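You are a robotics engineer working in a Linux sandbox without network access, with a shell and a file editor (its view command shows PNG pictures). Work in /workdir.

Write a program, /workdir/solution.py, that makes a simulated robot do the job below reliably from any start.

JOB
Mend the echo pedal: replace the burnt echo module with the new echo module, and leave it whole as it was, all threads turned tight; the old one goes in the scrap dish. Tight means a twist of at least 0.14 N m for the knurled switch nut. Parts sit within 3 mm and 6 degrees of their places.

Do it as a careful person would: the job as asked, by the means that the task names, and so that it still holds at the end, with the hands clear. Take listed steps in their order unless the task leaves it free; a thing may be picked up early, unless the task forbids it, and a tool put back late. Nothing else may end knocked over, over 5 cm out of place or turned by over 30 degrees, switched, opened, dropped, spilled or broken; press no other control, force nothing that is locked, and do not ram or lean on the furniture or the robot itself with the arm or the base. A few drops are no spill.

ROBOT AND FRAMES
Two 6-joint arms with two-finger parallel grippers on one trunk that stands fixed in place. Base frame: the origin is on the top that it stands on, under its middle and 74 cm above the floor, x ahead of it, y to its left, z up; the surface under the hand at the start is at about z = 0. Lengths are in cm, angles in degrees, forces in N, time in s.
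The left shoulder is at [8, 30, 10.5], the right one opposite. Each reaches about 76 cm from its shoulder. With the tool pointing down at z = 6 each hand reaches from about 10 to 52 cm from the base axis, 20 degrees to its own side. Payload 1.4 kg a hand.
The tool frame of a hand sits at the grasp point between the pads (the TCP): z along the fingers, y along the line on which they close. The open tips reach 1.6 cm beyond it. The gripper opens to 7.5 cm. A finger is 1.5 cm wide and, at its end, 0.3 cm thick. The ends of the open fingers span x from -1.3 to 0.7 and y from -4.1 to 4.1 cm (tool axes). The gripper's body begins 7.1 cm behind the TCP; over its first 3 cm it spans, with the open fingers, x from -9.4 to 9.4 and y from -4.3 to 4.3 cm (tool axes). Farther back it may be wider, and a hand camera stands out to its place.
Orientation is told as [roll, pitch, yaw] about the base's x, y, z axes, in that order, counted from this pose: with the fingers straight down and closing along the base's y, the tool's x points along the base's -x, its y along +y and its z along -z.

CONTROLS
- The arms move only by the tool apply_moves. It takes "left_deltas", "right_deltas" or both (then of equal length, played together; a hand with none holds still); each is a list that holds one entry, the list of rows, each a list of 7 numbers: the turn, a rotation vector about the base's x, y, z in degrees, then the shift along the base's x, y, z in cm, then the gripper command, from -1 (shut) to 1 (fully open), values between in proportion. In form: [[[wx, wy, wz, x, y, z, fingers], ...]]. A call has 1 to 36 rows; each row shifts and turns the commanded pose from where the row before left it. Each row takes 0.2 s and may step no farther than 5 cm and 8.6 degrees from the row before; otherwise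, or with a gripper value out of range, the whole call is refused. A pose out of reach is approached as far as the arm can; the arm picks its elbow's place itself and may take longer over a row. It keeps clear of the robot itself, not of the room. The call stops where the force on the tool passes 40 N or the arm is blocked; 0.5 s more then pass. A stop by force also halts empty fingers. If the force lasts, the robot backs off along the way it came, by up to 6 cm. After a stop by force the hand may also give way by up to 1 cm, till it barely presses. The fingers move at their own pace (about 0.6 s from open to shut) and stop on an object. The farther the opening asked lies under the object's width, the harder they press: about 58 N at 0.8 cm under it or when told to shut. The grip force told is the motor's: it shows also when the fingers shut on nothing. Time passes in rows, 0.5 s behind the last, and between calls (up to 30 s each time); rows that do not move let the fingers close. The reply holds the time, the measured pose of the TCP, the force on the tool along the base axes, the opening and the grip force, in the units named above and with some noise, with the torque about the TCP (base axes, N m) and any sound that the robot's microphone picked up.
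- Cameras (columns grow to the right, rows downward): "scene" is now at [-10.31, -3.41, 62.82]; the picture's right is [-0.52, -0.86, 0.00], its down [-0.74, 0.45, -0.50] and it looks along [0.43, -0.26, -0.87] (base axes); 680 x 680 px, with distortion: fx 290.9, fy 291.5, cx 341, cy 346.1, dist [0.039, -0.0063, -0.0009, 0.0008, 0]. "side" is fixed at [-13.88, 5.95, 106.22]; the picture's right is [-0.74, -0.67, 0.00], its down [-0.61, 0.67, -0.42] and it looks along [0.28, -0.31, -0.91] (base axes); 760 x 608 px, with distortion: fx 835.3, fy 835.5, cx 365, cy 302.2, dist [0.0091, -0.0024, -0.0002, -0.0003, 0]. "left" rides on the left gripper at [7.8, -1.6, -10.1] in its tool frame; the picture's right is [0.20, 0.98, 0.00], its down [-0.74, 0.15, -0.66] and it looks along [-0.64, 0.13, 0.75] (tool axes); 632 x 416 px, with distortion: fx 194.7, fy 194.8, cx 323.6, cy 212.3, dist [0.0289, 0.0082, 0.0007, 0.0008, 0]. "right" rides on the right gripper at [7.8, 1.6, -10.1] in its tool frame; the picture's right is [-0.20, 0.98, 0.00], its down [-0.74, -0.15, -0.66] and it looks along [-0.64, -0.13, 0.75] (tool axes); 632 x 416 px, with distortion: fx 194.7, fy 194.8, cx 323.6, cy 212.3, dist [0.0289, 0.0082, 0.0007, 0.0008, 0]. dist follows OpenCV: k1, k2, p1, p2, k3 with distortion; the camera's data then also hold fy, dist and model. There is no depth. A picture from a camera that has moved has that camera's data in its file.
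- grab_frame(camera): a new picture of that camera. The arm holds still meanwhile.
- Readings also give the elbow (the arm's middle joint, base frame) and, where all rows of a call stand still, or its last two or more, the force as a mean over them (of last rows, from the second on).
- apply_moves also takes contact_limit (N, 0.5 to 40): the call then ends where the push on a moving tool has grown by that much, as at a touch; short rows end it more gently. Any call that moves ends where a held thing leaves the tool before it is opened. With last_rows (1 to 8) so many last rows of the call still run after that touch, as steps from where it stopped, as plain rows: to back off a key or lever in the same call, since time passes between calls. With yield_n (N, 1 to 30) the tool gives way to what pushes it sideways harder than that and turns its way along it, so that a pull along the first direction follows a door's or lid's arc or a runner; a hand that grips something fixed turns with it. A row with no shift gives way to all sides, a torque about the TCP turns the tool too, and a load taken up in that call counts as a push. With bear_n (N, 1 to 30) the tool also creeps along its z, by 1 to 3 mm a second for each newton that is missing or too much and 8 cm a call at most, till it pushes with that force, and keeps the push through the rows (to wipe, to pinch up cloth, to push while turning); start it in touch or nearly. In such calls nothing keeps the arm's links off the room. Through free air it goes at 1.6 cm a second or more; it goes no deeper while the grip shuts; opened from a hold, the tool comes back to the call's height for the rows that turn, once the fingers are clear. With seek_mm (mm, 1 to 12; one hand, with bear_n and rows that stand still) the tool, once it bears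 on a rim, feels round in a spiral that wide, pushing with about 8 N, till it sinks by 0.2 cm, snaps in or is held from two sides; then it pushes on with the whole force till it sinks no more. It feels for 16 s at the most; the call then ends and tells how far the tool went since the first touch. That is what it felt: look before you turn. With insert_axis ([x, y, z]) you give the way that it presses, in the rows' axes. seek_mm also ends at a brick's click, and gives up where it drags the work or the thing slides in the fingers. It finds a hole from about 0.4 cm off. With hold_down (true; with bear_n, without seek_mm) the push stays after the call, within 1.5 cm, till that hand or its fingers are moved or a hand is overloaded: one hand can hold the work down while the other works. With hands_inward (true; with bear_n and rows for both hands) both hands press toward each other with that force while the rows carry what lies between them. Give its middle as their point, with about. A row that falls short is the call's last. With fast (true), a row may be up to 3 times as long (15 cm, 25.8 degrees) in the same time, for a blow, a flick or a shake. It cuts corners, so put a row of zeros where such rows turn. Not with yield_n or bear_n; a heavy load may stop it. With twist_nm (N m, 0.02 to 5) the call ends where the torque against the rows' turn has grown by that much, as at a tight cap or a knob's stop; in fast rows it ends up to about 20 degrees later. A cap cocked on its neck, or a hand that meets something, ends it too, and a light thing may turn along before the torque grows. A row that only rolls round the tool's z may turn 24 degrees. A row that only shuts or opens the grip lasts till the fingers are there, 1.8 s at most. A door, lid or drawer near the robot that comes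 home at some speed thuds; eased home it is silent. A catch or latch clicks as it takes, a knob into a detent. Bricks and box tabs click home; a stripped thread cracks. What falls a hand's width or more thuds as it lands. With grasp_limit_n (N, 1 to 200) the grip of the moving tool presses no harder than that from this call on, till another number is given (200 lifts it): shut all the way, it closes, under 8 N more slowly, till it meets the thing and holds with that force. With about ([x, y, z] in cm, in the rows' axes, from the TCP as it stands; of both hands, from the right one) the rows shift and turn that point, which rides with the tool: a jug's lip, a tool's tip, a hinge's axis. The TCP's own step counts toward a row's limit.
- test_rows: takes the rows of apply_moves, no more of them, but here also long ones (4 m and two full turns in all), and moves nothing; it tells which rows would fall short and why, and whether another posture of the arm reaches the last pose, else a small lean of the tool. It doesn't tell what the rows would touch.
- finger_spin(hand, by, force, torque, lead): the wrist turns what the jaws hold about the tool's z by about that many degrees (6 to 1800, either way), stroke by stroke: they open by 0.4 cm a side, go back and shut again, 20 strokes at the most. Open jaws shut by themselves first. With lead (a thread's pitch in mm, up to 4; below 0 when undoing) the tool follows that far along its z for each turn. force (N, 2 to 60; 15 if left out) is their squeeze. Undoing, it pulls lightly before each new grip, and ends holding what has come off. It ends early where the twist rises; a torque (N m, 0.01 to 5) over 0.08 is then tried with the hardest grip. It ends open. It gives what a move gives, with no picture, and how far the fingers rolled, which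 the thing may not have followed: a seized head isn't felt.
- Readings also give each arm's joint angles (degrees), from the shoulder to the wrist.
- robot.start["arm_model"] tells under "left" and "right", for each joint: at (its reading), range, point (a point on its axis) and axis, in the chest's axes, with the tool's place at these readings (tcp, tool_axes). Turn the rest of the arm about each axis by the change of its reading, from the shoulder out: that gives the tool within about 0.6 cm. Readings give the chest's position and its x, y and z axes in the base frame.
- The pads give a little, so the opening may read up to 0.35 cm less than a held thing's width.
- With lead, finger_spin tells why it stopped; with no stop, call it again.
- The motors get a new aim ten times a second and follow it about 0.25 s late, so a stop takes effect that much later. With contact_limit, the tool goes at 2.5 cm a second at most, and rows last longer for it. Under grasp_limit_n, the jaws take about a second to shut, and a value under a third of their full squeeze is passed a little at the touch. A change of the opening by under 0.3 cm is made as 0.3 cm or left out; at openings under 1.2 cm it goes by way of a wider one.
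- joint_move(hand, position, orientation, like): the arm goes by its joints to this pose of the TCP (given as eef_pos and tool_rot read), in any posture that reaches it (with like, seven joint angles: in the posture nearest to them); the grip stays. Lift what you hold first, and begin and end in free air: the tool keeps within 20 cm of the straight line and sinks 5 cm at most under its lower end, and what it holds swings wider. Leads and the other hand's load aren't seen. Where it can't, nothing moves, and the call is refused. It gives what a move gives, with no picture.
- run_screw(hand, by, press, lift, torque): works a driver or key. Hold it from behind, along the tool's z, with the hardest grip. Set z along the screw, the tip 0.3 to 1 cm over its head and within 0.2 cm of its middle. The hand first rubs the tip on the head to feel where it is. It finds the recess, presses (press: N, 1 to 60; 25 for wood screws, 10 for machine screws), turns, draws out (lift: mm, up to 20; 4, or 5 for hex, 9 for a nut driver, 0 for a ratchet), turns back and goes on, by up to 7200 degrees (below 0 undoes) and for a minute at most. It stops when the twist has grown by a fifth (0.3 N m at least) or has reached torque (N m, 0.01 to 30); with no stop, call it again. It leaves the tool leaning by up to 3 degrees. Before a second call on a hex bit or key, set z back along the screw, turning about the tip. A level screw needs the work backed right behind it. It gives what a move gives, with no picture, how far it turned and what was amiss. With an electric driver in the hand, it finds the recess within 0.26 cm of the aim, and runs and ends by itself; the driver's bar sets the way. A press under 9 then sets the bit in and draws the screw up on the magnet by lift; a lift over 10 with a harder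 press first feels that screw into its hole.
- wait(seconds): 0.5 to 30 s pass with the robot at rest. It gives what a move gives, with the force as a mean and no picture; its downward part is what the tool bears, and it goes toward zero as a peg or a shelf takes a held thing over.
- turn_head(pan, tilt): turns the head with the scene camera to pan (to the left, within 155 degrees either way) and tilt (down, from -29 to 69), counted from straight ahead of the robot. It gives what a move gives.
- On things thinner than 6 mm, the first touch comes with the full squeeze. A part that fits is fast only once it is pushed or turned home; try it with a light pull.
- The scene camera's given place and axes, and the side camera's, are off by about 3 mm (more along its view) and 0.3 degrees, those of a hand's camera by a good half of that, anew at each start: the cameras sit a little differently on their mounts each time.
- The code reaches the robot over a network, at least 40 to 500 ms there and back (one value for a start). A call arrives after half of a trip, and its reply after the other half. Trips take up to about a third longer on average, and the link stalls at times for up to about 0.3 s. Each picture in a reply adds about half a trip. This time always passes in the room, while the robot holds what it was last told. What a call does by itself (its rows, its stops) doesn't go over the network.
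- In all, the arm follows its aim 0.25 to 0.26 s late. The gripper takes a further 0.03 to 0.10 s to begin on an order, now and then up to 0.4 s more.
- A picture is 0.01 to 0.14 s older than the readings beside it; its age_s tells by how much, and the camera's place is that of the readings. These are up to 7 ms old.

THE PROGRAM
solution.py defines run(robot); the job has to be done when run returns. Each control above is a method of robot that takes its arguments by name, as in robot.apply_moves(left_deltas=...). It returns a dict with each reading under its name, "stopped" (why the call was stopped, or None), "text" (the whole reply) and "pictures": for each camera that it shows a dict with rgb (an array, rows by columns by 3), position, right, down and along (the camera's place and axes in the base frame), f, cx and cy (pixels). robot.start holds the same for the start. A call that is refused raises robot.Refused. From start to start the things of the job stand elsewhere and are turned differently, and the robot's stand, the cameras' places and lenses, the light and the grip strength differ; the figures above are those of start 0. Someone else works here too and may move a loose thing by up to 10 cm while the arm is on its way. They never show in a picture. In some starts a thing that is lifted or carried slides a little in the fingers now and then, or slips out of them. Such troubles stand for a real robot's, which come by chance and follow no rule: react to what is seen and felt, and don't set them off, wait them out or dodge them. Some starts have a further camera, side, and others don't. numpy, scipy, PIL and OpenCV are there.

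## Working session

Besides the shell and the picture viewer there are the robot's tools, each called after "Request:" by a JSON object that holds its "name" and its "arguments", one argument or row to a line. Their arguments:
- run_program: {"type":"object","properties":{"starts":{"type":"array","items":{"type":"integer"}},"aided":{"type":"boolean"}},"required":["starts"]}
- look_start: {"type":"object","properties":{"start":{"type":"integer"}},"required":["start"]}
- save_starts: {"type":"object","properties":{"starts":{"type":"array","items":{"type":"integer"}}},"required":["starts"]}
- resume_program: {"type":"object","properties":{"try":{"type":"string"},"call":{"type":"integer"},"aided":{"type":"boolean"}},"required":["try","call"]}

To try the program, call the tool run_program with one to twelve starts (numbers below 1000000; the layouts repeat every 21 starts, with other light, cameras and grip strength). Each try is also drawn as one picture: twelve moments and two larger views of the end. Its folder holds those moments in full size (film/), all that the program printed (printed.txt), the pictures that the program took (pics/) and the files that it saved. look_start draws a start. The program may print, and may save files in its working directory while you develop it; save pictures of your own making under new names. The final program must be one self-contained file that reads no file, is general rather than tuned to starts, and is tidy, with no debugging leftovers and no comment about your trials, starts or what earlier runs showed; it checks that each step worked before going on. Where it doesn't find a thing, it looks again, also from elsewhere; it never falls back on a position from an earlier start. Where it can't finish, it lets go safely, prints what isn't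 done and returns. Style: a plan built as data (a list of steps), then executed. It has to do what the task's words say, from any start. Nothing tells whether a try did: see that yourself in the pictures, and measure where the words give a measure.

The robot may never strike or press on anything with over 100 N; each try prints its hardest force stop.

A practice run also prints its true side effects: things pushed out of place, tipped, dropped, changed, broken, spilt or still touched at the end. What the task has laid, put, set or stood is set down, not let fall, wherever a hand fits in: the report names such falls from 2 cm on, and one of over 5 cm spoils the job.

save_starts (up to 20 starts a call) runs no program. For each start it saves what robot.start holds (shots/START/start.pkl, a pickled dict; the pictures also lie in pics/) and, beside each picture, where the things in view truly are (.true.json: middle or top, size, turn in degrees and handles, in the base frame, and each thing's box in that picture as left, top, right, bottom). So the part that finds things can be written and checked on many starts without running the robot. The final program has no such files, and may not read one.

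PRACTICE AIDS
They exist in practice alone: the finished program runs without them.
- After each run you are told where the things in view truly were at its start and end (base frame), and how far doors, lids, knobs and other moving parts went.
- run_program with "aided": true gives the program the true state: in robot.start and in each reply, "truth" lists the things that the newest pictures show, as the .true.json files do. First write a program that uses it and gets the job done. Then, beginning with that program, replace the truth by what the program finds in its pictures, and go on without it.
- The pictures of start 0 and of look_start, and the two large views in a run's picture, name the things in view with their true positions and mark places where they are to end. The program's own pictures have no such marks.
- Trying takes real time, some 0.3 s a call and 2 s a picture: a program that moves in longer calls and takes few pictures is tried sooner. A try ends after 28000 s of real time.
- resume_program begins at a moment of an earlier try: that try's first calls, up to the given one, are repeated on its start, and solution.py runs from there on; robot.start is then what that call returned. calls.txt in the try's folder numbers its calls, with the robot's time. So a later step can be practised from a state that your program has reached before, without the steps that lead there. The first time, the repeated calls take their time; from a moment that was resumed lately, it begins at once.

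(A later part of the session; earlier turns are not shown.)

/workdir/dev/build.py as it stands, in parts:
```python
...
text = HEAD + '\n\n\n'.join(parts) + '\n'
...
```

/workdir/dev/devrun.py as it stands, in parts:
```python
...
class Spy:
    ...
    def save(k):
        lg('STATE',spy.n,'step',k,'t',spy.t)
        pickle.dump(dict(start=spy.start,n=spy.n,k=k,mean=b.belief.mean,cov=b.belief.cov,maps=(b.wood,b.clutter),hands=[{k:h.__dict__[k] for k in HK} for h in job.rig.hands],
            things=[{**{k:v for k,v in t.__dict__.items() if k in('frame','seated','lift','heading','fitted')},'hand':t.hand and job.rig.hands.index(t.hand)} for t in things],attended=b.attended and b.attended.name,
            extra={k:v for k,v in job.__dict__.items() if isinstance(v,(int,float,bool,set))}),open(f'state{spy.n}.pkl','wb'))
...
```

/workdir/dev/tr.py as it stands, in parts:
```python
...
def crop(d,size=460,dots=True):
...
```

Request:
{"name": "run_program", "arguments": {
  "starts": [210,211,212,213,214,215,216,217,218,219,220,221]
}}

```text
start 210: the program ran to its end; ended at 1519 s after 895 calls; force stops 0; side effects: none; picture: runs/061_start210/film.png
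truly, at the start (base frame, cm): echo pedal base middle [23.1, -24.9, 2.7], turned -75.0 degrees; echo pedal cover middle [23.1, -24.9, 2.2], turned -75.0 degrees; new echo module middle [13.5, -3.0, 1.3], turned -99.0 degrees; knurled switch nut middle [24.7, -31.0, 4.1], turned -75.0 degrees; pedal knob middle [21.5, -18.9, 4.6], turned -75.0 degrees; pedal knob middle [22.3, -22.0, 4.6], turned -75.0 degrees; pedal knob middle [23.1, -25.1, 4.6], turned -75.0 degrees; scrap dish top [14.4, -46.0, 0.4], turned -113.0 degrees; patch lead middle [34.7, 30.9, 0.7]; power plug middle [46.7, 28.8, 0.9], turned -90.0 degrees; power plug middle [46.7, 32.8, 0.9], turned -90.0 degrees; power plug middle [46.7, 25.6, 0.9], turned -90.0 degrees; patch lead middle [34.7, 23.7, 0.7]; power plug middle [46.7, 36.0, 0.9], turned -90.0 degrees; patch lead tray middle [31.2, 30.8, 0.5], turned -90.0 degrees; patch lead middle [34.7, 38.1, 0.7]
truly, at the end (base frame, cm): echo pedal base middle [22.5, -24.6, 2.7], turned -72.0 degrees; echo pedal cover middle [22.6, -24.6, 2.1], turned -72.0 degrees; new echo module middle [23.5, -27.6, 2.1], turned -71.0 degrees; knurled switch nut middle [24.4, -30.6, 4.1], turned 11.0 degrees; pedal knob middle [20.7, -18.7, 4.6], turned -74.0 degrees; pedal knob middle [21.6, -21.8, 4.6], turned -74.0 degrees; pedal knob middle [22.6, -24.8, 4.6], turned -73.0 degrees; burnt echo module middle [14.2, -46.2, 1.3], turned 23.0 degrees; scrap dish top [14.4, -46.0, 0.4], turned -113.0 degrees; patch plug middle [24.8, 40.0, 1.1], turned -90.0 degrees; scrap dish middle [14.4, -46.0, 0.7], turned -113.0 degrees; patch plug middle [24.8, 36.0, 1.1], turned -90.0 degrees; patch plug middle [24.8, 32.8, 1.1], turned -90.0 degrees; patch lead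 middle [34.7, 38.1, 0.7]; patch plug middle [24.8, 28.8, 1.1], turned -90.0 degrees; patch lead tray middle [31.2, 30.8, 0.5], turned -90.0 degrees
pull_off: the left hand was stopped in row 11 (left hand): the arm was blocked (hand on something outside); the commanded pose is now the measured one
park: the left hand did not get to its goal
plug_in: the new module has been moved
The pedal is mended and the burnt module is in the scrap dish.

start 211: the program ran to its end; ended at 1465 s after 996 calls; force stops 0; side effects: none; picture: runs/061_start211/film.png
truly, at the start (base frame, cm): echo pedal base middle [13.1, -10.9, 2.7], turned -133.0 degrees; echo pedal cover middle [13.1, -10.9, 2.2], turned -133.0 degrees; new echo module middle [15.5, 9.5, 1.3], turned -96.0 degrees; knurled switch nut middle [8.8, -15.4, 4.1], turned -133.0 degrees; pedal knob middle [17.4, -6.4, 4.6], turned -133.0 degrees; pedal knob middle [15.2, -8.7, 4.6], turned -133.0 degrees; pedal knob middle [13.0, -11.0, 4.6], turned -133.0 degrees; scrap dish top [20.9, -41.7, 0.4], turned -111.0 degrees; patch lead middle [34.7, 33.7, 0.7]; power plug middle [46.7, 31.6, 0.9], turned -90.0 degrees; echo pedal leaflet middle [43.3, -24.4, 13.3], turned -76.0 degrees; power plug middle [46.7, 35.6, 0.9], turned -90.0 degrees; power plug middle [46.7, 38.8, 0.9], turned -90.0 degrees; patch lead middle [34.7, 40.9, 0.7]; patch plug middle [24.8, 31.6, 1.1], turned -90.0 degrees; patch lead tray middle [31.2, 40.8, 0.5], turned -90.0 degrees
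truly, at the end (base frame, cm): echo pedal base middle [12.8, -10.8, 2.7], turned -135.0 degrees; echo pedal cover middle [12.7, -10.8, 2.1], turned -135.0 degrees; new echo module middle [10.6, -13.0, 2.1], turned -135.0 degrees; knurled switch nut middle [8.3, -15.3, 4.1], turned -78.0 degrees; pedal knob middle [17.2, -6.5, 4.6], turned -134.0 degrees; pedal knob middle [15.0, -8.7, 4.6], turned -139.0 degrees; pedal knob middle [12.7, -11.0, 4.6], turned -136.0 degrees; burnt echo module middle [20.7, -42.1, 1.3], turned 124.0 degrees; scrap dish top [20.9, -41.7, 0.4], turned -111.0 degrees; scrap dish middle [20.9, -41.7, 0.7], turned -111.0 degrees; patch plug middle [24.8, 42.8, 1.1], turned -90.0 degrees; patch plug middle [24.8, 46.0, 1.1], turned -90.0 degrees; patch plug middle [24.8, 38.8, 1.1], turned -90.0 degrees; patch plug middle [24.8, 50.0, 1.1], turned -90.0 degrees; patch plug middle [24.8, 35.6, 1.1], turned -90.0 degrees; patch lead tray middle [31.2, 40.8, 0.5], turned -90.0 degrees
The pedal is mended and the burnt module is in the scrap dish.

start 212: the program ran to its end; ended at 1788 s after 929 calls; force stops 0; side effects: none; picture: runs/061_start212/film.png
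truly, at the start (base frame, cm): echo pedal base middle [19.8, 11.9, 2.7], turned -31.0 degrees; echo pedal cover middle [19.8, 11.9, 2.2], turned -31.0 degrees; new echo module middle [18.6, 34.6, 1.3], turned -90.0 degrees; knurled switch nut middle [25.2, 8.7, 4.1], turned -31.0 degrees; pedal knob middle [14.4, 15.1, 4.6], turned -31.0 degrees; pedal knob middle [17.2, 13.4, 4.6], turned -31.0 degrees; pedal knob middle [19.9, 11.8, 4.6], turned -31.0 degrees; scrap dish top [14.9, -11.0, 0.4], turned -68.0 degrees; blue tour t-shirt middle [34.1, -43.7, 4.6], its own corners (two of the hem, then the upper outer ends) [[38.4, -33.8, 0.2], [36.5, -37.0, 0.2], [30.2, -34.0, 3.1], [31.5, -34.1, 0.4]], the middle of its top edge [32.0, -49.5, 7.9], 12% lying open; spares dish middle [19.0, 34.6, 0.7], turned -90.0 degrees; echo pedal leaflet middle [41.2, 4.0, 13.3], turned -95.0 degrees; patch plug middle [24.8, 56.6, 1.1], turned -90.0 degrees; masking tape roll middle [68.0, -28.0, 1.0], turned -90.0 degrees; patch lead middle [34.7, 58.7, 0.7]; scrap dish middle [14.9, -11.0, 0.7], turned -68.0 degrees; patch plug middle [24.8, 60.6, 1.1], turned -90.0 degrees
truly, at the end (base frame, cm): echo pedal base middle [20.0, 11.6, 2.7], turned -31.0 degrees; echo pedal cover middle [20.0, 11.6, 2.2], turned -32.0 degrees; new echo module middle [22.6, 10.0, 2.1], turned -32.0 degrees; knurled switch nut middle [25.3, 8.4, 4.1], turned -8.0 degrees; pedal knob middle [14.7, 14.9, 4.6], turned -32.0 degrees; pedal knob middle [17.4, 13.2, 4.6], turned -33.0 degrees; pedal knob middle [20.1, 11.5, 4.6], turned -30.0 degrees; burnt echo module middle [14.9, -11.3, 1.3], turned -25.0 degrees; scrap dish top [14.9, -11.0, 0.4], turned -68.0 degrees; spares dish middle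 [19.0, 34.6, 0.7], turned -90.0 degrees; blue tour t-shirt middle [34.1, -43.7, 4.6], its own corners (two of the hem, then the upper outer ends) [[38.4, -33.8, 0.2], [36.5, -37.0, 0.2], [30.2, -34.0, 3.1], [31.5, -34.1, 0.4]], the middle of its top edge [32.0, -49.5, 7.9], 12% lying open; patch plug middle [24.8, 63.8, 1.1], turned -90.0 degrees; patch lead middle [34.7, 58.7, 0.7]; patch plug middle [24.8, 67.8, 1.1], turned -90.0 degrees; patch lead tray middle [31.2, 65.8, 0.5], turned -90.0 degrees; patch plug middle [24.8, 71.0, 1.1], turned -90.0 degrees
fit: the left hand was stopped in row 5 (left hand): the held thing left the tool; the commanded pose is now the measured one
The pedal is mended and the burnt module is in the scrap dish.

start 213: the program ran to its end; ended at 1522 s after 933 calls; force stops 0; side effects: none; picture: runs/061_start213/film.png
truly, at the start (base frame, cm): echo pedal base middle [23.1, -16.6, 2.7], turned -70.0 degrees; echo pedal cover middle [23.1, -16.6, 2.2], turned -70.0 degrees; new echo module middle [18.5, 0.1, 1.3], turned -96.0 degrees; knurled switch nut middle [25.2, -22.6, 4.1], turned -70.0 degrees; pedal knob middle [21.0, -10.8, 4.6], turned -70.0 degrees; pedal knob middle [22.1, -13.8, 4.6], turned -70.0 degrees; pedal knob middle [23.2, -16.8, 4.6], turned -70.0 degrees; scrap dish top [14.4, -45.7, 0.4], turned -74.0 degrees; patch lead middle [34.7, 30.9, 0.7]; power plug middle [46.7, 28.8, 0.9], turned -90.0 degrees; echo pedal leaflet middle [43.5, -28.9, 13.3], turned -80.0 degrees; power plug middle [46.7, 32.8, 0.9], turned -90.0 degrees; power plug middle [46.7, 25.6, 0.9], turned -90.0 degrees; patch lead middle [34.7, 23.7, 0.7]; power plug middle [46.7, 36.0, 0.9], turned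 -90.0 degrees; patch lead tray middle [31.2, 30.8, 0.5], turned -90.0 degrees
truly, at the end (base frame, cm): echo pedal base middle [23.4, -16.5, 2.7], turned -69.0 degrees; echo pedal cover middle [23.5, -16.4, 2.1], turned -69.0 degrees; new echo module middle [24.5, -19.4, 2.1], turned -70.0 degrees; knurled switch nut middle [25.7, -22.4, 4.1], turned -22.0 degrees; pedal knob middle [21.2, -10.7, 4.6], turned -70.0 degrees; pedal knob middle [22.4, -13.7, 4.6], turned -72.0 degrees; pedal knob middle [23.5, -16.7, 4.6], turned -72.0 degrees; burnt echo module middle [14.1, -46.2, 1.3], turned 41.0 degrees; scrap dish top [14.4, -45.8, 0.4], turned -74.0 degrees; scrap dish middle [14.4, -45.8, 0.7], turned -74.0 degrees; patch plug middle [24.8, 40.0, 1.1], turned -90.0 degrees; patch plug middle [24.8, 36.0, 1.1], turned -90.0 degrees; patch plug middle [24.8, 32.8, 1.1], turned -90.0 degrees; patch lead middle [34.7, 38.1, 0.7]; patch plug middle [24.8, 28.8, 1.1], turned -90.0 degrees; patch lead tray middle [31.2, 30.8, 0.5], turned -90.0 degrees
fit: the nut is not where it was
The pedal is mended and the burnt module is in the scrap dish.

start 214: the program ran to its end; ended at 1537 s after 958 calls; force stops 0; side effects: none; picture: runs/061_start214/film.png
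truly, at the start (base frame, cm): echo pedal base middle [23.4, -19.7, 2.7], turned -61.0 degrees; echo pedal cover middle [23.4, -19.7, 2.2], turned -61.0 degrees; new echo module middle [16.4, 6.5, 1.3], turned -92.0 degrees; knurled switch nut middle [26.4, -25.3, 4.1], turned -61.0 degrees; pedal knob middle [20.4, -14.3, 4.6], turned -61.0 degrees; pedal knob middle [21.9, -17.1, 4.6], turned -61.0 degrees; pedal knob middle [23.5, -19.9, 4.6], turned -61.0 degrees; scrap dish top [19.5, -40.4, 0.4], turned -82.0 degrees; patch lead middle [34.7, 33.7, 0.7]; power plug middle [46.7, 31.6, 0.9], turned -90.0 degrees; power plug middle [46.7, 35.6, 0.9], turned -90.0 degrees; power plug middle [46.7, 38.8, 0.9], turned -90.0 degrees; patch lead middle [34.7, 40.9, 0.7]; patch plug middle [24.8, 31.6, 1.1], turned -90.0 degrees; patch lead tray middle [31.2, 40.8, 0.5], turned -90.0 degrees; power plug middle [46.7, 42.8, 0.9], turned -90.0 degrees
truly, at the end (base frame, cm): echo pedal base middle [24.0, -19.7, 2.7], turned -62.0 degrees; echo pedal cover middle [24.0, -19.6, 2.1], turned -62.0 degrees; new echo module middle [25.4, -22.4, 2.1], turned -62.0 degrees; knurled switch nut middle [27.0, -25.2, 4.1], turned -23.0 degrees; pedal knob middle [21.1, -14.2, 4.6], turned -63.0 degrees; pedal knob middle [22.6, -17.0, 4.6], turned -63.0 degrees; pedal knob middle [24.1, -19.8, 4.6], turned -62.0 degrees; burnt echo module middle [20.0, -40.8, 1.3], turned -117.0 degrees; scrap dish top [19.5, -40.4, 0.4], turned -82.0 degrees; patch plug middle [24.8, 46.0, 1.1], turned -90.0 degrees; patch plug middle [24.8, 42.8, 1.1], turned -90.0 degrees; scrap dish middle [19.5, -40.4, 0.7], turned -82.0 degrees; patch plug middle [24.8, 50.0, 1.1], turned -90.0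 degrees; patch plug middle [24.8, 38.8, 1.1], turned -90.0 degrees; patch plug middle [24.8, 35.6, 1.1], turned -90.0 degrees; patch lead tray middle [31.2, 40.8, 0.5], turned -90.0 degrees
plug_in: the knob 3 has been moved
plug_in: the knob 3 is not where it was
plug_in: the knob 3 has been moved
The pedal is mended and the burnt module is in the scrap dish.

start 215: the program ran to its end; ended at 1606 s after 922 calls; force stops 0; side effects: none; picture: runs/061_start215/film.png
truly, at the start (base frame, cm): echo pedal base middle [23.9, -15.9, 2.7], turned -112.0 degrees; echo pedal cover middle [23.9, -15.9, 2.2], turned -112.0 degrees; new echo module middle [18.5, 0.7, 1.3], turned -97.0 degrees; knurled switch nut middle [21.5, -21.7, 4.1], turned -112.0 degrees; pedal knob middle [26.3, -10.2, 4.6], turned -112.0 degrees; pedal knob middle [25.0, -13.1, 4.6], turned -112.0 degrees; pedal knob middle [23.8, -16.1, 4.6], turned -112.0 degrees; scrap dish top [16.4, -45.5, 0.4], turned -83.0 degrees; patch lead middle [34.7, 30.9, 0.7]; power plug middle [46.7, 28.8, 0.9], turned -90.0 degrees; power plug middle [46.7, 32.8, 0.9], turned -90.0 degrees; patch lead middle [34.7, 23.7, 0.7]; power plug middle [46.7, 25.6, 0.9], turned -90.0 degrees; patch lead tray middle [31.2, 30.8, 0.5], turned -90.0 degrees; echo pedal leaflet middle [43.8, -23.8, 13.3], turned -94.0 degrees; power plug middle [46.7, 36.0, 0.9], turned -90.0 degrees
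truly, at the end (base frame, cm): echo pedal base middle [24.0, -16.5, 2.7], turned -112.0 degrees; echo pedal cover middle [24.1, -16.5, 2.1], turned -112.0 degrees; new echo module middle [22.9, -19.3, 2.1], turned -112.0 degrees; knurled switch nut middle [21.6, -22.3, 4.1], turned -17.0 degrees; pedal knob middle [26.4, -10.7, 4.6], turned -112.0 degrees; pedal knob middle [25.2, -13.7, 4.6], turned -112.0 degrees; pedal knob middle [24.0, -16.6, 4.6], turned -114.0 degrees; burnt echo module middle [16.1, -45.5, 1.3], turned -70.0 degrees; scrap dish top [16.4, -45.5, 0.4], turned -83.0 degrees; scrap dish middle [16.4, -45.5, 0.7], turned -83.0 degrees; patch plug middle [24.8, 40.0, 1.1], turned -90.0 degrees; patch plug middle [24.8, 36.0, 1.1], turned -90.0 degrees; patch plug middle [24.8, 32.8, 1.1], turned -90.0 degrees; patch plug middle [24.8, 28.8, 1.1], turned -90.0 degrees; patch lead middle [34.7, 38.1, 0.7]; patch lead tray middle [31.2, 30.8, 0.5], turned -90.0 degrees
The pedal is mended and the burnt module is in the scrap dish.

start 216: the program ran to its end; ended at 1605 s after 989 calls; force stops 2, the hardest at 45 N; side effects: none; picture: runs/061_start216/film.png
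truly, at the start (base frame, cm): echo pedal base middle [23.1, 2.2, 2.7], turned -120.0 degrees; echo pedal cover middle [23.1, 2.2, 2.2], turned -120.0 degrees; new echo module middle [16.6, 18.2, 1.3], turned -97.0 degrees; knurled switch nut middle [20.0, -3.3, 4.1], turned -120.0 degrees; pedal knob middle [26.2, 7.6, 4.6], turned -120.0 degrees; pedal knob middle [24.6, 4.8, 4.6], turned -120.0 degrees; pedal knob middle [23.0, 2.0, 4.6], turned -120.0 degrees; scrap dish top [21.7, -32.8, 0.4], turned -83.0 degrees; scrap dish middle [21.7, -32.8, 0.7], turned -83.0 degrees; power plug middle [46.7, 41.6, 0.9], turned -90.0 degrees; patch lead middle [34.7, 43.7, 0.7]; power plug middle [46.7, 45.6, 0.9], turned -90.0 degrees; patch plug middle [24.8, 41.6, 1.1], turned -90.0 degrees; echo pedal leaflet middle [42.6, -10.8, 13.3], turned -90.0 degrees; power plug middle [46.7, 48.8, 0.9], turned -90.0 degrees; patch plug middle [24.8, 45.6, 1.1], turned -90.0 degrees
truly, at the end (base frame, cm): echo pedal base middle [25.6, 14.0, 2.7], turned -103.0 degrees; echo pedal cover middle [25.6, 13.9, 2.2], turned -103.0 degrees; new echo module middle [24.9, 10.9, 2.1], turned -103.0 degrees; knurled switch nut middle [24.2, 7.8, 4.1], turned 64.0 degrees; pedal knob middle [27.0, 20.0, 4.6], turned -103.0 degrees; pedal knob middle [26.3, 16.9, 4.6], turned -106.0 degrees; pedal knob middle [25.6, 13.8, 4.6], turned -101.0 degrees; burnt echo module middle [21.8, -33.0, 1.3], turned -170.0 degrees; scrap dish top [21.7, -32.7, 0.4], turned -83.0 degrees; patch plug middle [24.8, 45.6, 1.1], turned -90.0 degrees; patch plug middle [24.8, 41.6, 1.1], turned -90.0 degrees; patch plug middle [24.8, 48.8, 1.1], turned -90.0 degrees; patch plug middle [24.8, 52.8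, 1.1], turned -90.0 degrees; patch plug middle [24.8, 56.0, 1.1], turned -90.0 degrees; patch lead tray middle [31.2, 50.8, 0.5], turned -90.0 degrees; scrap dish middle [21.7, -32.7, 0.7], turned -83.0 degrees
pull_off: the left hand did not get to its goal
fit: the nut is not where it was
plug_in: the knob 1 has been moved
plug_in: the knob 1 has been moved
plug_in: the knob 1 has been moved
plug_in: the left hand was stopped in row 2 (left hand): the force on the tool passed its limit at 44 N (the readings are from after the stop); the commanded pose is now the measured one
plug_in: the left hand did not get to its goal
plug_in: the left hand did not get to its goal
plug_in: the left hand was stopped in row 1 (left hand): the force on the tool passed its limit at 45 N (the readings are from after the stop); the commanded pose is now the measured one
plug_in: the left hand did not get to its goal
plug_in: the pedal is not where it was
plug_in: the knob 2 is not where it was
The pedal is mended and the burnt module is in the scrap dish.

start 217: the program ran to its end; ended at 1428 s after 982 calls; force stops 0; side effects: none; picture: runs/061_start217/film.png
truly, at the start (base frame, cm): echo pedal base middle [13.7, 13.1, 2.7], turned -94.0 degrees; echo pedal cover middle [13.7, 13.1, 2.2], turned -94.0 degrees; new echo module middle [16.1, 40.4, 1.3], turned -79.0 degrees; knurled switch nut middle [13.3, 6.8, 4.1], turned -94.0 degrees; pedal knob middle [14.2, 19.3, 4.6], turned -94.0 degrees; pedal knob middle [13.9, 16.1, 4.6], turned -94.0 degrees; pedal knob middle [13.7, 12.9, 4.6], turned -94.0 degrees; scrap dish top [14.1, -8.7, 0.4], turned -74.0 degrees; blue tour t-shirt middle [34.1, -38.7, 4.6], its own corners (two of the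 hem, then the upper outer ends) [[38.4, -28.8, 0.2], [36.5, -32.0, 0.2], [30.2, -29.0, 3.1], [31.5, -29.1, 0.4]], the middle of its top edge [32.0, -44.5, 7.9], 12% lying open; spares dish middle [16.5, 40.4, 0.7], turned -79.0 degrees; echo pedal leaflet middle [42.6, 8.9, 13.3], turned -98.0 degrees; masking tape roll middle [68.0, -23.0, 1.0], turned -90.0 degrees; copper wire spool middle [69.5, -44.0, 2.5], turned -70.0 degrees; patch plug middle [24.8, 61.6, 1.1], turned -90.0 degrees; scrap dish middle [14.1, -8.7, 0.7], turned -74.0 degrees; patch lead middle [34.7, 63.7, 0.7]
truly, at the end (base frame, cm): echo pedal base middle [13.8, 12.6, 2.7], turned -95.0 degrees; echo pedal cover middle [13.9, 12.6, 2.1], turned -95.0 degrees; knurled switch nut middle [13.3, 6.4, 4.1], turned -70.0 degrees; pedal knob middle [14.3, 18.8, 4.6], turned -94.0 degrees; pedal knob middle [14.1, 15.6, 4.6], turned -95.0 degrees; pedal knob middle [13.8, 12.4, 4.6], turned -96.0 degrees; burnt echo module middle [14.5, -8.9, 1.3], turned -54.0 degrees; scrap dish top [14.1, -8.7, 0.4], turned -74.0 degrees; spares dish middle [16.5, 40.4, 0.7], turned -79.0 degrees; blue tour t-shirt middle [34.1, -38.6, 4.6], its own corners (two of the hem, then the upper outer ends) [[38.4, -28.8, 0.2], [36.5, -32.0, 0.2], [30.2, -29.0, 3.1], [31.5, -29.1, 0.4]], the middle of its top edge [32.0, -44.5, 7.9], 12% lying open; patch plug middle [24.8, 61.6, 1.1], turned -90.0 degrees; patch plug middle [24.8, 65.6, 1.1], turned -90.0 degrees; patch lead middle [34.7, 63.7, 0.7]; patch lead tray middle [31.2, 70.8, 0.5], turned -90.0 degrees; power plug middle [46.7, 61.6, 0.9], turned -90.0 degrees; power plug middle [46.7, 65.6, 0.9], turned -90.0 degrees
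plug_in: the knob 3 is not where it was
plug_in: the knob 3 does not go onto its seat
The pedal is mended and the burnt module is in the scrap dish.

start 218: the program ran to its end; ended at 1437 s after 868 calls; force stops 0; side effects: none; picture: runs/061_start218/film.png
truly, at the start (base frame, cm): echo pedal base middle [24.3, -7.7, 2.7], turned -77.0 degrees; echo pedal cover middle [24.3, -7.6, 2.2], turned -77.0 degrees; new echo module middle [14.2, 10.8, 1.3], turned -95.0 degrees; knurled switch nut middle [25.8, -13.8, 4.1], turned -77.0 degrees; pedal knob middle [22.9, -1.6, 4.6], turned -77.0 degrees; pedal knob middle [23.6, -4.7, 4.6], turned -77.0 degrees; pedal knob middle [24.4, -7.8, 4.6], turned -77.0 degrees; scrap dish top [22.5, -40.2, 0.4], turned -106.0 degrees; patch lead middle [34.7, 33.7, 0.7]; power plug middle [46.7, 31.6, 0.9], turned -90.0 degrees; power plug middle [46.7, 35.6, 0.9], turned -90.0 degrees; power plug middle [46.7, 38.8, 0.9], turned -90.0 degrees; patch lead middle [34.7, 40.9, 0.7]; patch plug middle [24.8, 31.6, 1.1], turned -90.0 degrees; patch lead tray middle [31.2, 40.8, 0.5], turned -90.0 degrees; power plug middle [46.7, 42.8, 0.9], turned -90.0 degrees
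truly, at the end (base frame, cm): echo pedal base middle [24.4, -7.7, 2.7], turned -78.0 degrees; echo pedal cover middle [24.4, -7.7, 2.2], turned -78.0 degrees; new echo module middle [25.0, -10.7, 2.1], turned -78.0 degrees; knurled switch nut middle [25.7, -13.8, 4.1], turned 120.0 degrees; pedal knob middle [23.1, -1.6, 4.6], turned -77.0 degrees; pedal knob middle [23.7, -4.7, 4.6], turned -79.0 degrees; pedal knob middle [24.4, -7.9, 4.6], turned -79.0 degrees; burnt echo module middle [22.1, -40.1, 1.3], turned 75.0 degrees; scrap dish top [22.5, -40.2, 0.4], turned -106.0 degrees; patch plug middle [24.8, 42.8, 1.1], turned -90.0 degrees; patch plug middle [24.8, 46.0, 1.1], turned -90.0 degrees; patch plug middle [24.8, 38.8, 1.1], turned -90.0 degrees; patch plug middle [24.8, 50.0, 1.1], turned -90.0 degrees; scrap dish middle [22.5, -40.2, 0.7], turned -106.0 degrees; patch plug middle [24.8, 35.6, 1.1], turned -90.0 degrees; patch lead tray middle [31.2, 40.8, 0.5], turned -90.0 degrees
The pedal is mended and the burnt module is in the scrap dish.

start 219: the program ran to its end; ended at 1639 s after 915 calls; force stops 0; side effects: none; picture: runs/061_start219/film.png
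truly, at the start (base frame, cm): echo pedal base middle [16.4, 13.5, 2.7], turned -88.0 degrees; echo pedal cover middle [16.4, 13.5, 2.2], turned -88.0 degrees; new echo module middle [20.8, 35.0, 1.3], turned -82.0 degrees; knurled switch nut middle [16.6, 7.2, 4.1], turned -88.0 degrees; pedal knob middle [16.2, 19.7, 4.6], turned -88.0 degrees; pedal knob middle [16.3, 16.5, 4.6], turned -88.0 degrees; pedal knob middle [16.4, 13.3, 4.6], turned -88.0 degrees; scrap dish top [20.9, -13.1, 0.4], turned -93.0 degrees; echo pedal leaflet middle [43.0, 23.1, 13.3], turned -97.0 degrees; spares dish middle [21.2, 35.1, 0.7], turned -82.0 degrees; blue tour t-shirt middle [34.1, -43.7, 4.6], its own corners (two of the hem, then the upper outer ends) [[38.4, -33.8, 0.2], [36.5, -37.0, 0.2], [30.2, -34.0, 3.1], [31.5, -34.1, 0.4]], the middle of its top edge [32.0, -49.5, 7.9], 12% lying open; scrap dish middle [20.9, -13.1, 0.7], turned -93.0 degrees; patch plug middle [24.8, 56.6, 1.1], turned -90.0 degrees; masking tape roll middle [68.0, -28.0, 1.0], turned -90.0 degrees; patch lead middle [34.7, 58.7, 0.7]; patch plug middle [24.8, 60.6, 1.1], turned -90.0 degrees
truly, at the end (base frame, cm): echo pedal base middle [16.7, 13.5, 2.7], turned -89.0 degrees; echo pedal cover middle [16.8, 13.5, 2.1], turned -89.0 degrees; new echo module middle [16.8, 10.4, 2.1], turned -89.0 degrees; knurled switch nut middle [16.8, 7.2, 4.1], turned -116.0 degrees; pedal knob middle [16.5, 19.7, 4.6], turned -88.0 degrees; pedal knob middle [16.6, 16.5, 4.6], turned -87.0 degrees; pedal knob middle [16.7, 13.3, 4.6], turned -92.0 degrees; burnt echo module middle [20.9, -13.1, 1.3], turned -128.0 degrees; scrap dish top [21.0, -13.1, 0.4], turned -93.0 degrees; spares dish middle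 [21.2, 35.1, 0.7], turned -82.0 degrees; blue tour t-shirt middle [34.1, -43.7, 4.6], its own corners (two of the hem, then the upper outer ends) [[38.4, -33.8, 0.2], [36.5, -37.0, 0.2], [30.2, -34.0, 3.1], [31.5, -34.1, 0.4]], the middle of its top edge [32.0, -49.5, 7.9], 12% lying open; patch plug middle [24.8, 63.8, 1.1], turned -90.0 degrees; patch lead middle [34.7, 58.7, 0.7]; patch plug middle [24.8, 67.8, 1.1], turned -90.0 degrees; patch lead tray middle [31.2, 65.8, 0.5], turned -90.0 degrees; patch lead middle [34.7, 65.9, 0.7]
The pedal is mended and the burnt module is in the scrap dish.

start 220: the program ran to its end; ended at 1746 s after 1144 calls; force stops 0; side effects: none; picture: runs/061_start220/film.png
truly, at the start (base frame, cm): echo pedal base middle [15.5, -16.6, 2.7], turned -88.0 degrees; echo pedal cover middle [15.5, -16.6, 2.2], turned -88.0 degrees; new echo module middle [17.4, 0.7, 1.3], turned -102.0 degrees; knurled switch nut middle [15.7, -22.9, 4.1], turned -88.0 degrees; pedal knob middle [15.2, -10.4, 4.6], turned -88.0 degrees; pedal knob middle [15.3, -13.6, 4.6], turned -88.0 degrees; pedal knob middle [15.5, -16.8, 4.6], turned -88.0 degrees; patch lead middle [34.7, 30.9, 0.7]; power plug middle [46.7, 28.8, 0.9], turned -90.0 degrees; power plug middle [46.7, 32.8, 0.9], turned -90.0 degrees; patch lead middle [34.7, 23.7, 0.7]; power plug middle [46.7, 25.6, 0.9], turned -90.0 degrees; patch lead tray middle [31.2, 30.8, 0.5], turned -90.0 degrees; power plug middle [46.7, 36.0, 0.9], turned -90.0 degrees; patch lead middle [34.7, 38.1, 0.7]; power plug middle [46.7, 21.6, 0.9], turned -90.0 degrees
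truly, at the end (base frame, cm): echo pedal base middle [17.6, -15.5, 2.7], turned -88.0 degrees; echo pedal cover middle [17.6, -15.6, 2.1], turned -88.0 degrees; new echo module middle [17.7, -18.6, 2.1], turned -87.0 degrees; knurled switch nut middle [17.8, -21.8, 4.1], turned -30.0 degrees; pedal knob middle [17.3, -9.3, 4.6], turned -86.0 degrees; pedal knob middle [17.5, -12.5, 4.6], turned -89.0 degrees; pedal knob middle [17.6, -15.7, 4.6], turned -90.0 degrees; burnt echo module middle [13.7, -47.7, 1.3], turned 130.0 degrees; scrap dish top [13.6, -46.8, 0.4], turned -104.0 degrees; scrap dish middle [13.6, -46.8, 0.7], turned -104.0 degrees; patch plug middle [24.8, 40.0, 1.1], turned -90.0 degrees; patch plug middle [24.8, 36.0, 1.1], turned -90.0 degrees; patch plug middle [24.8, 32.8, 1.1], turned -90.0 degrees; patch plug middle [24.8, 28.8, 1.1], turned -90.0 degrees; patch lead middle [34.7, 38.1, 0.7]; patch lead tray middle [31.2, 30.8, 0.5], turned -90.0 degrees
unscrew: the right hand does not get round
The pedal is mended and the burnt module is in the scrap dish.

start 221: the program ran to its end; ended at 1665 s after 996 calls; force stops 1, the hardest at 50 N; side effects: none; picture: runs/061_start221/film.png
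truly, at the start (base frame, cm): echo pedal base middle [17.2, 10.7, 2.7], turned -65.0 degrees; echo pedal cover middle [17.2, 10.7, 2.2], turned -65.0 degrees; new echo module middle [21.2, 40.5, 1.3], turned -95.0 degrees; knurled switch nut middle [19.9, 5.0, 4.1], turned -65.0 degrees; pedal knob middle [14.5, 16.3, 4.6], turned -65.0 degrees; pedal knob middle [15.9, 13.4, 4.6], turned -65.0 degrees; pedal knob middle [17.3, 10.5, 4.6], turned -65.0 degrees; scrap dish top [14.0, -5.5, 0.4], turned -99.0 degrees; echo pedal leaflet middle [43.2, 26.9, 13.3], turned -85.0 degrees; blue tour t-shirt middle [34.1, -38.7, 4.6], its own corners (two of the hem, then the upper outer ends) [[38.4, -28.8, 0.2], [36.5, -32.0, 0.2], [30.2, -29.0, 3.1], [31.5, -29.1, 0.4]], the middle of its top edge [32.0, -44.5, 7.9], 12% lying open; spares dish middle [21.6, 40.5, 0.7], turned -95.0 degrees; masking tape roll middle [68.0, -23.0, 1.0], turned -90.0 degrees; patch plug middle [24.8, 61.6, 1.1], turned -90.0 degrees; copper wire spool middle [69.5, -44.0, 2.5], turned -70.0 degrees; patch lead middle [34.7, 63.7, 0.7]; scrap dish middle [14.0, -5.5, 0.7], turned -99.0 degrees
truly, at the end (base frame, cm): echo pedal base middle [17.9, 10.7, 2.7], turned -64.0 degrees; echo pedal cover middle [17.9, 10.7, 2.1], turned -65.0 degrees; new echo module middle [19.2, 7.9, 2.1], turned -65.0 degrees; knurled switch nut middle [20.6, 5.0, 4.1], turned -60.0 degrees; pedal knob middle [15.2, 16.3, 4.6], turned -66.0 degrees; pedal knob middle [16.6, 13.4, 4.6], turned -62.0 degrees; pedal knob middle [18.0, 10.5, 4.6], turned -65.0 degrees; burnt echo module middle [13.8, -5.3, 1.3], turned -134.0 degrees; scrap dish top [14.0, -5.5, 0.4], turned -99.0 degrees; spares dish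 middle [21.6, 40.5, 0.7], turned -95.0 degrees; blue tour t-shirt middle [33.9, -39.0, 4.3], its own corners (two of the hem, then the upper outer ends) [[38.4, -28.8, 0.2], [36.5, -32.0, 0.2], [29.7, -29.0, 3.4], [31.6, -29.0, 0.3]], the middle of its top edge [31.8, -46.3, 6.0], 14% lying open; patch plug middle [24.8, 61.6, 1.1], turned -90.0 degrees; patch plug middle [24.8, 65.6, 1.1], turned -90.0 degrees; patch lead middle [34.7, 63.7, 0.7]; patch plug middle [24.8, 68.8, 1.1], turned -90.0 degrees; echo pedal leaflet middle [43.2, 26.9, 13.3], turned -85.0 degrees
check_pointer: the knob 1 is turned by -4 degrees
plug_in: the left hand was stopped in row 8 (right hand): the force on the tool passed its limit at 50 N (the readings are from after the stop); the commanded pose is now the measured one
The pedal is mended and the burnt module is in the scrap dish.
```

```bash
cd /workdir && cmp solution.py tmp/solution_061.py && python - <<'E'
import glob,os
for s in (216,221):
    fs=sorted(glob.glob(f'runs/061_start{s}/pics/*.png'),key=lambda f:int(os.path.basename(f).split('_')[0]))
    print(s,[os.path.basename(f)[:-4] for f in fs if 'scene' in f])
    if s==216: print([os.path.basename(f)[:-4] for f in fs if int(os.path.basename(f).split('_')[0])>790])
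E
```

```text
216 ['000_scene', '002_scene', '010_scene', '011_scene', '012_scene', '023_scene', '024_scene', '038_scene', '039_scene', '040_scene', '086_scene', '139_scene', '189_scene', '369_scene', '402_scene', '426_scene', '480_scene', '535_scene', '578_scene', '582_scene', '788_scene', '794_scene', '801_scene', '805_scene', '813_scene', '821_scene', '829_scene', '845_scene', '858_scene', '881_scene', '883_scene', '921_scene', '925_scene', '982_scene', '1036_scene', '1039_scene']
['792_left', '794_scene', '796_left', '799_left', '801_scene', '803_left', '805_scene', '807_left', '813_scene', '815_left', '821_scene', '823_left', '829_scene', '831_left', '835_left', '840_left', '845_scene', '847_left', '852_left', '858_scene', '860_left', '865_left', '870_left', '877_left', '879_left', '881_scene', '882_left', '883_scene', '884_left', '886_left', '889_left', '892_left', '896_left', '901_left', '905_left', '907_left', '911_left', '918_left', '920_left', '921_scene', '923_left', '925_scene', '926_left', '928_left', '931_left', '936_left', '943_left', '945_left', '948_left', '950_left', '956_left', '961_left', '965_left', '967_left', '971_left', '979_left', '981_left', '982_scene', '984_left', '987_left', '992_left', '999_left', '1001_left', '1004_left', '1007_left', '1016_left', '1020_left', '1022_left', '1026_left', '1033_left', '1035_left', '1036_scene', '1039_scene']
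221 ['000_scene', '002_scene', '010_scene', '011_scene', '016_scene', '025_scene', '026_scene', '040_scene', '041_scene', '042_scene', '095_scene', '148_scene', '201_scene', '369_scene', '406_scene', '454_scene', '505_scene', '554_scene', '779_scene', '834_scene', '870_scene', '936_scene', '992_scene', '1046_scene', '1049_scene']
```

View /workdir/runs/061_start216/film.png

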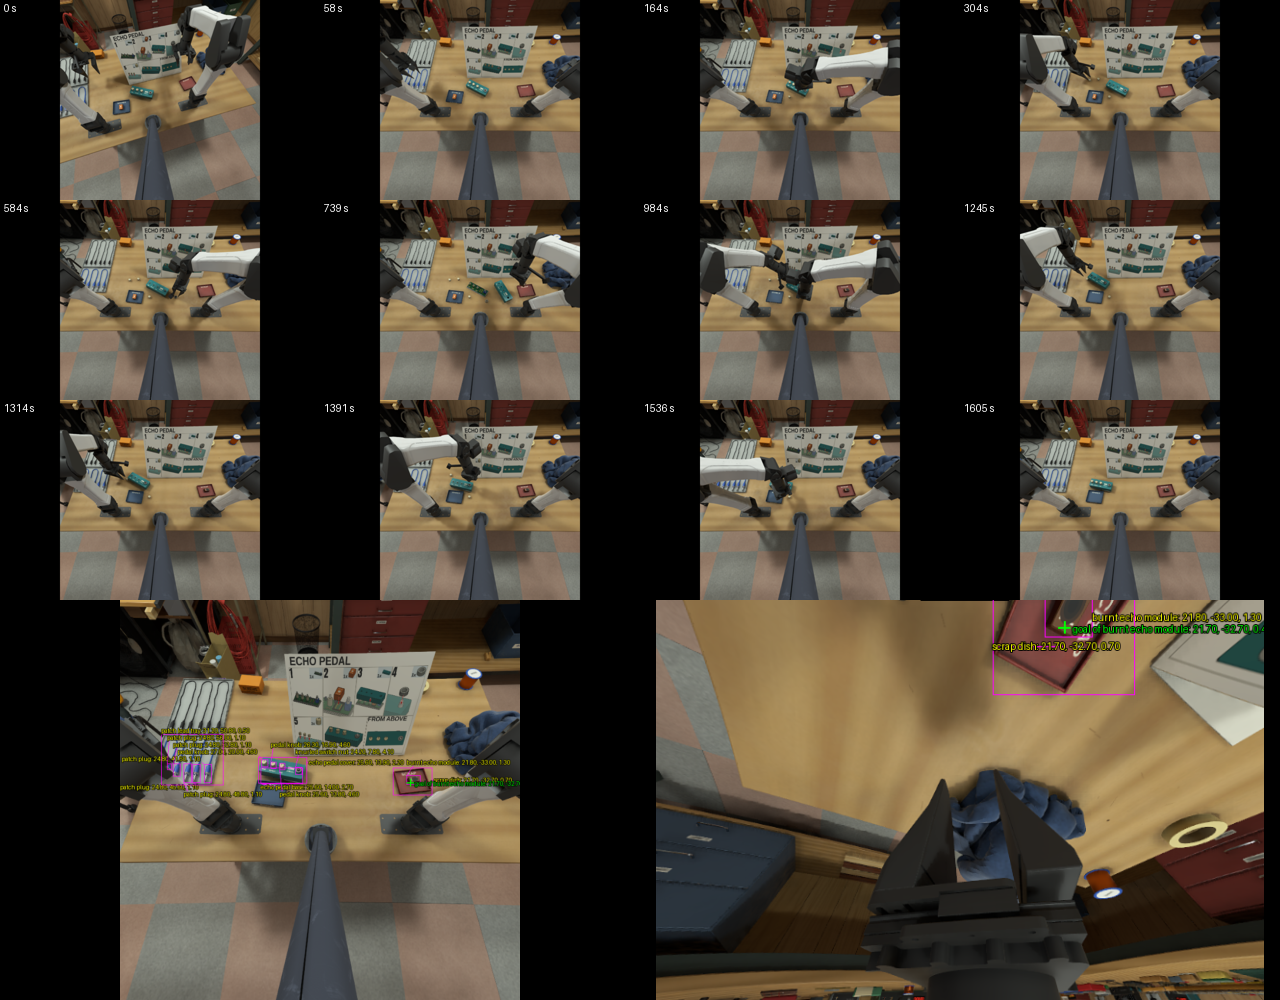

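```bash
cd /workdir && python - <<'E'
from PIL import Image, ImageDraw
d='runs/061_start216/pics/'
names=['792_left','796_left','799_left','803_left','807_left','815_left','831_left','840_left','852_left','870_left','877_left','879_left']
W=Image.new('RGB',(1580,1040*4//3))
for k,n in enumerate(names):
    i=Image.open(d+n+'.png').resize((526,346)); ImageDraw.Draw(i).text((5,5),n,fill=(255,255,0)); W.paste(i,((k%3)*526,(k//3)*346))
W.save('tmp/v216.png')
E
```

```text
(no output)
```

View /workdir/tmp/v216.png

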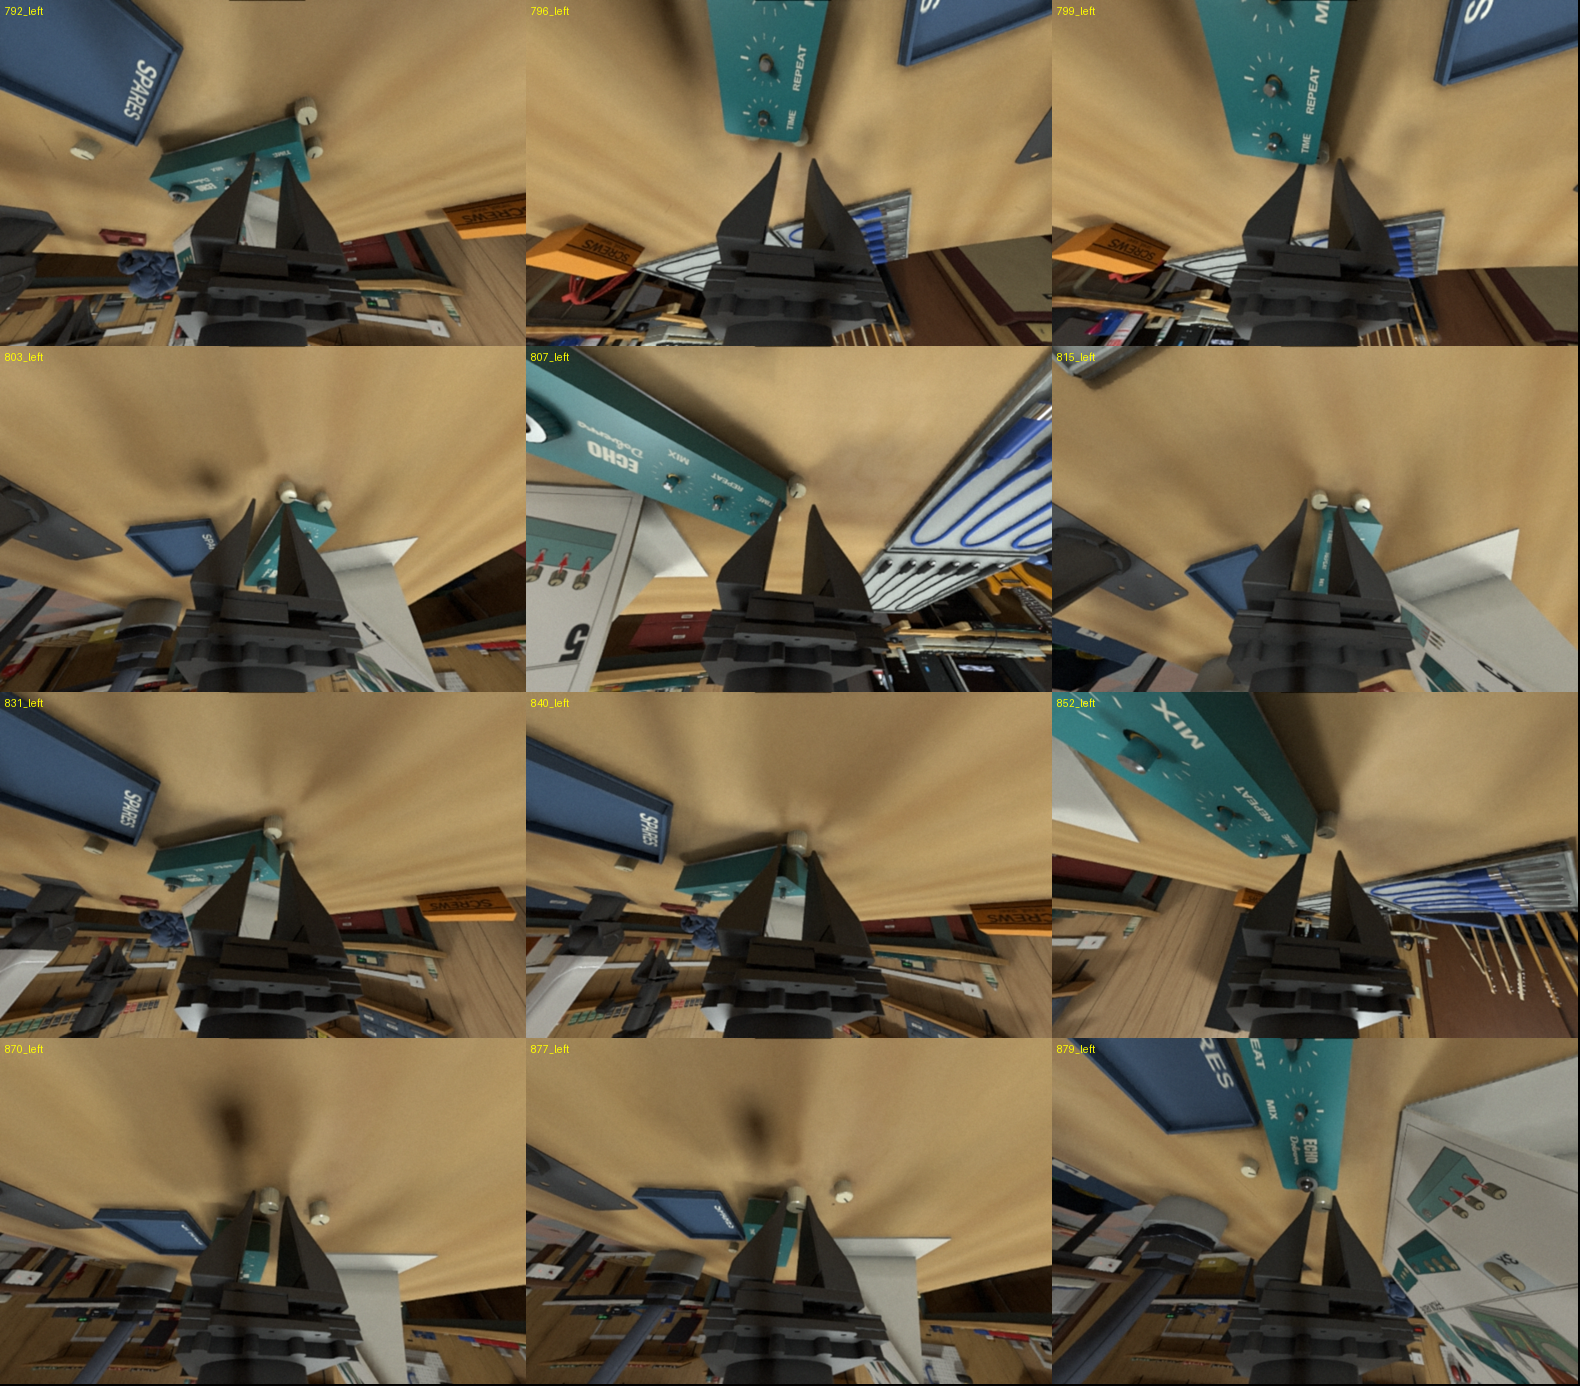

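```bash
cd /workdir && python - <<'E'
from PIL import Image, ImageDraw
d='runs/061_start216/pics/'
names=['011_scene','040_scene','582_scene','788_scene','794_scene','881_scene']
W=Image.new('RGB',(1500,800))
for k,n in enumerate(names):
    i=Image.open(d+n+'.png').crop((190,200,440,400)).resize((500,400)); ImageDraw.Draw(i).text((5,5),n,fill=(255,255,0)); W.paste(i,((k%3)*500,(k//3)*400))
W.save('tmp/v216b.png')
E
```

```text
(no output)
```

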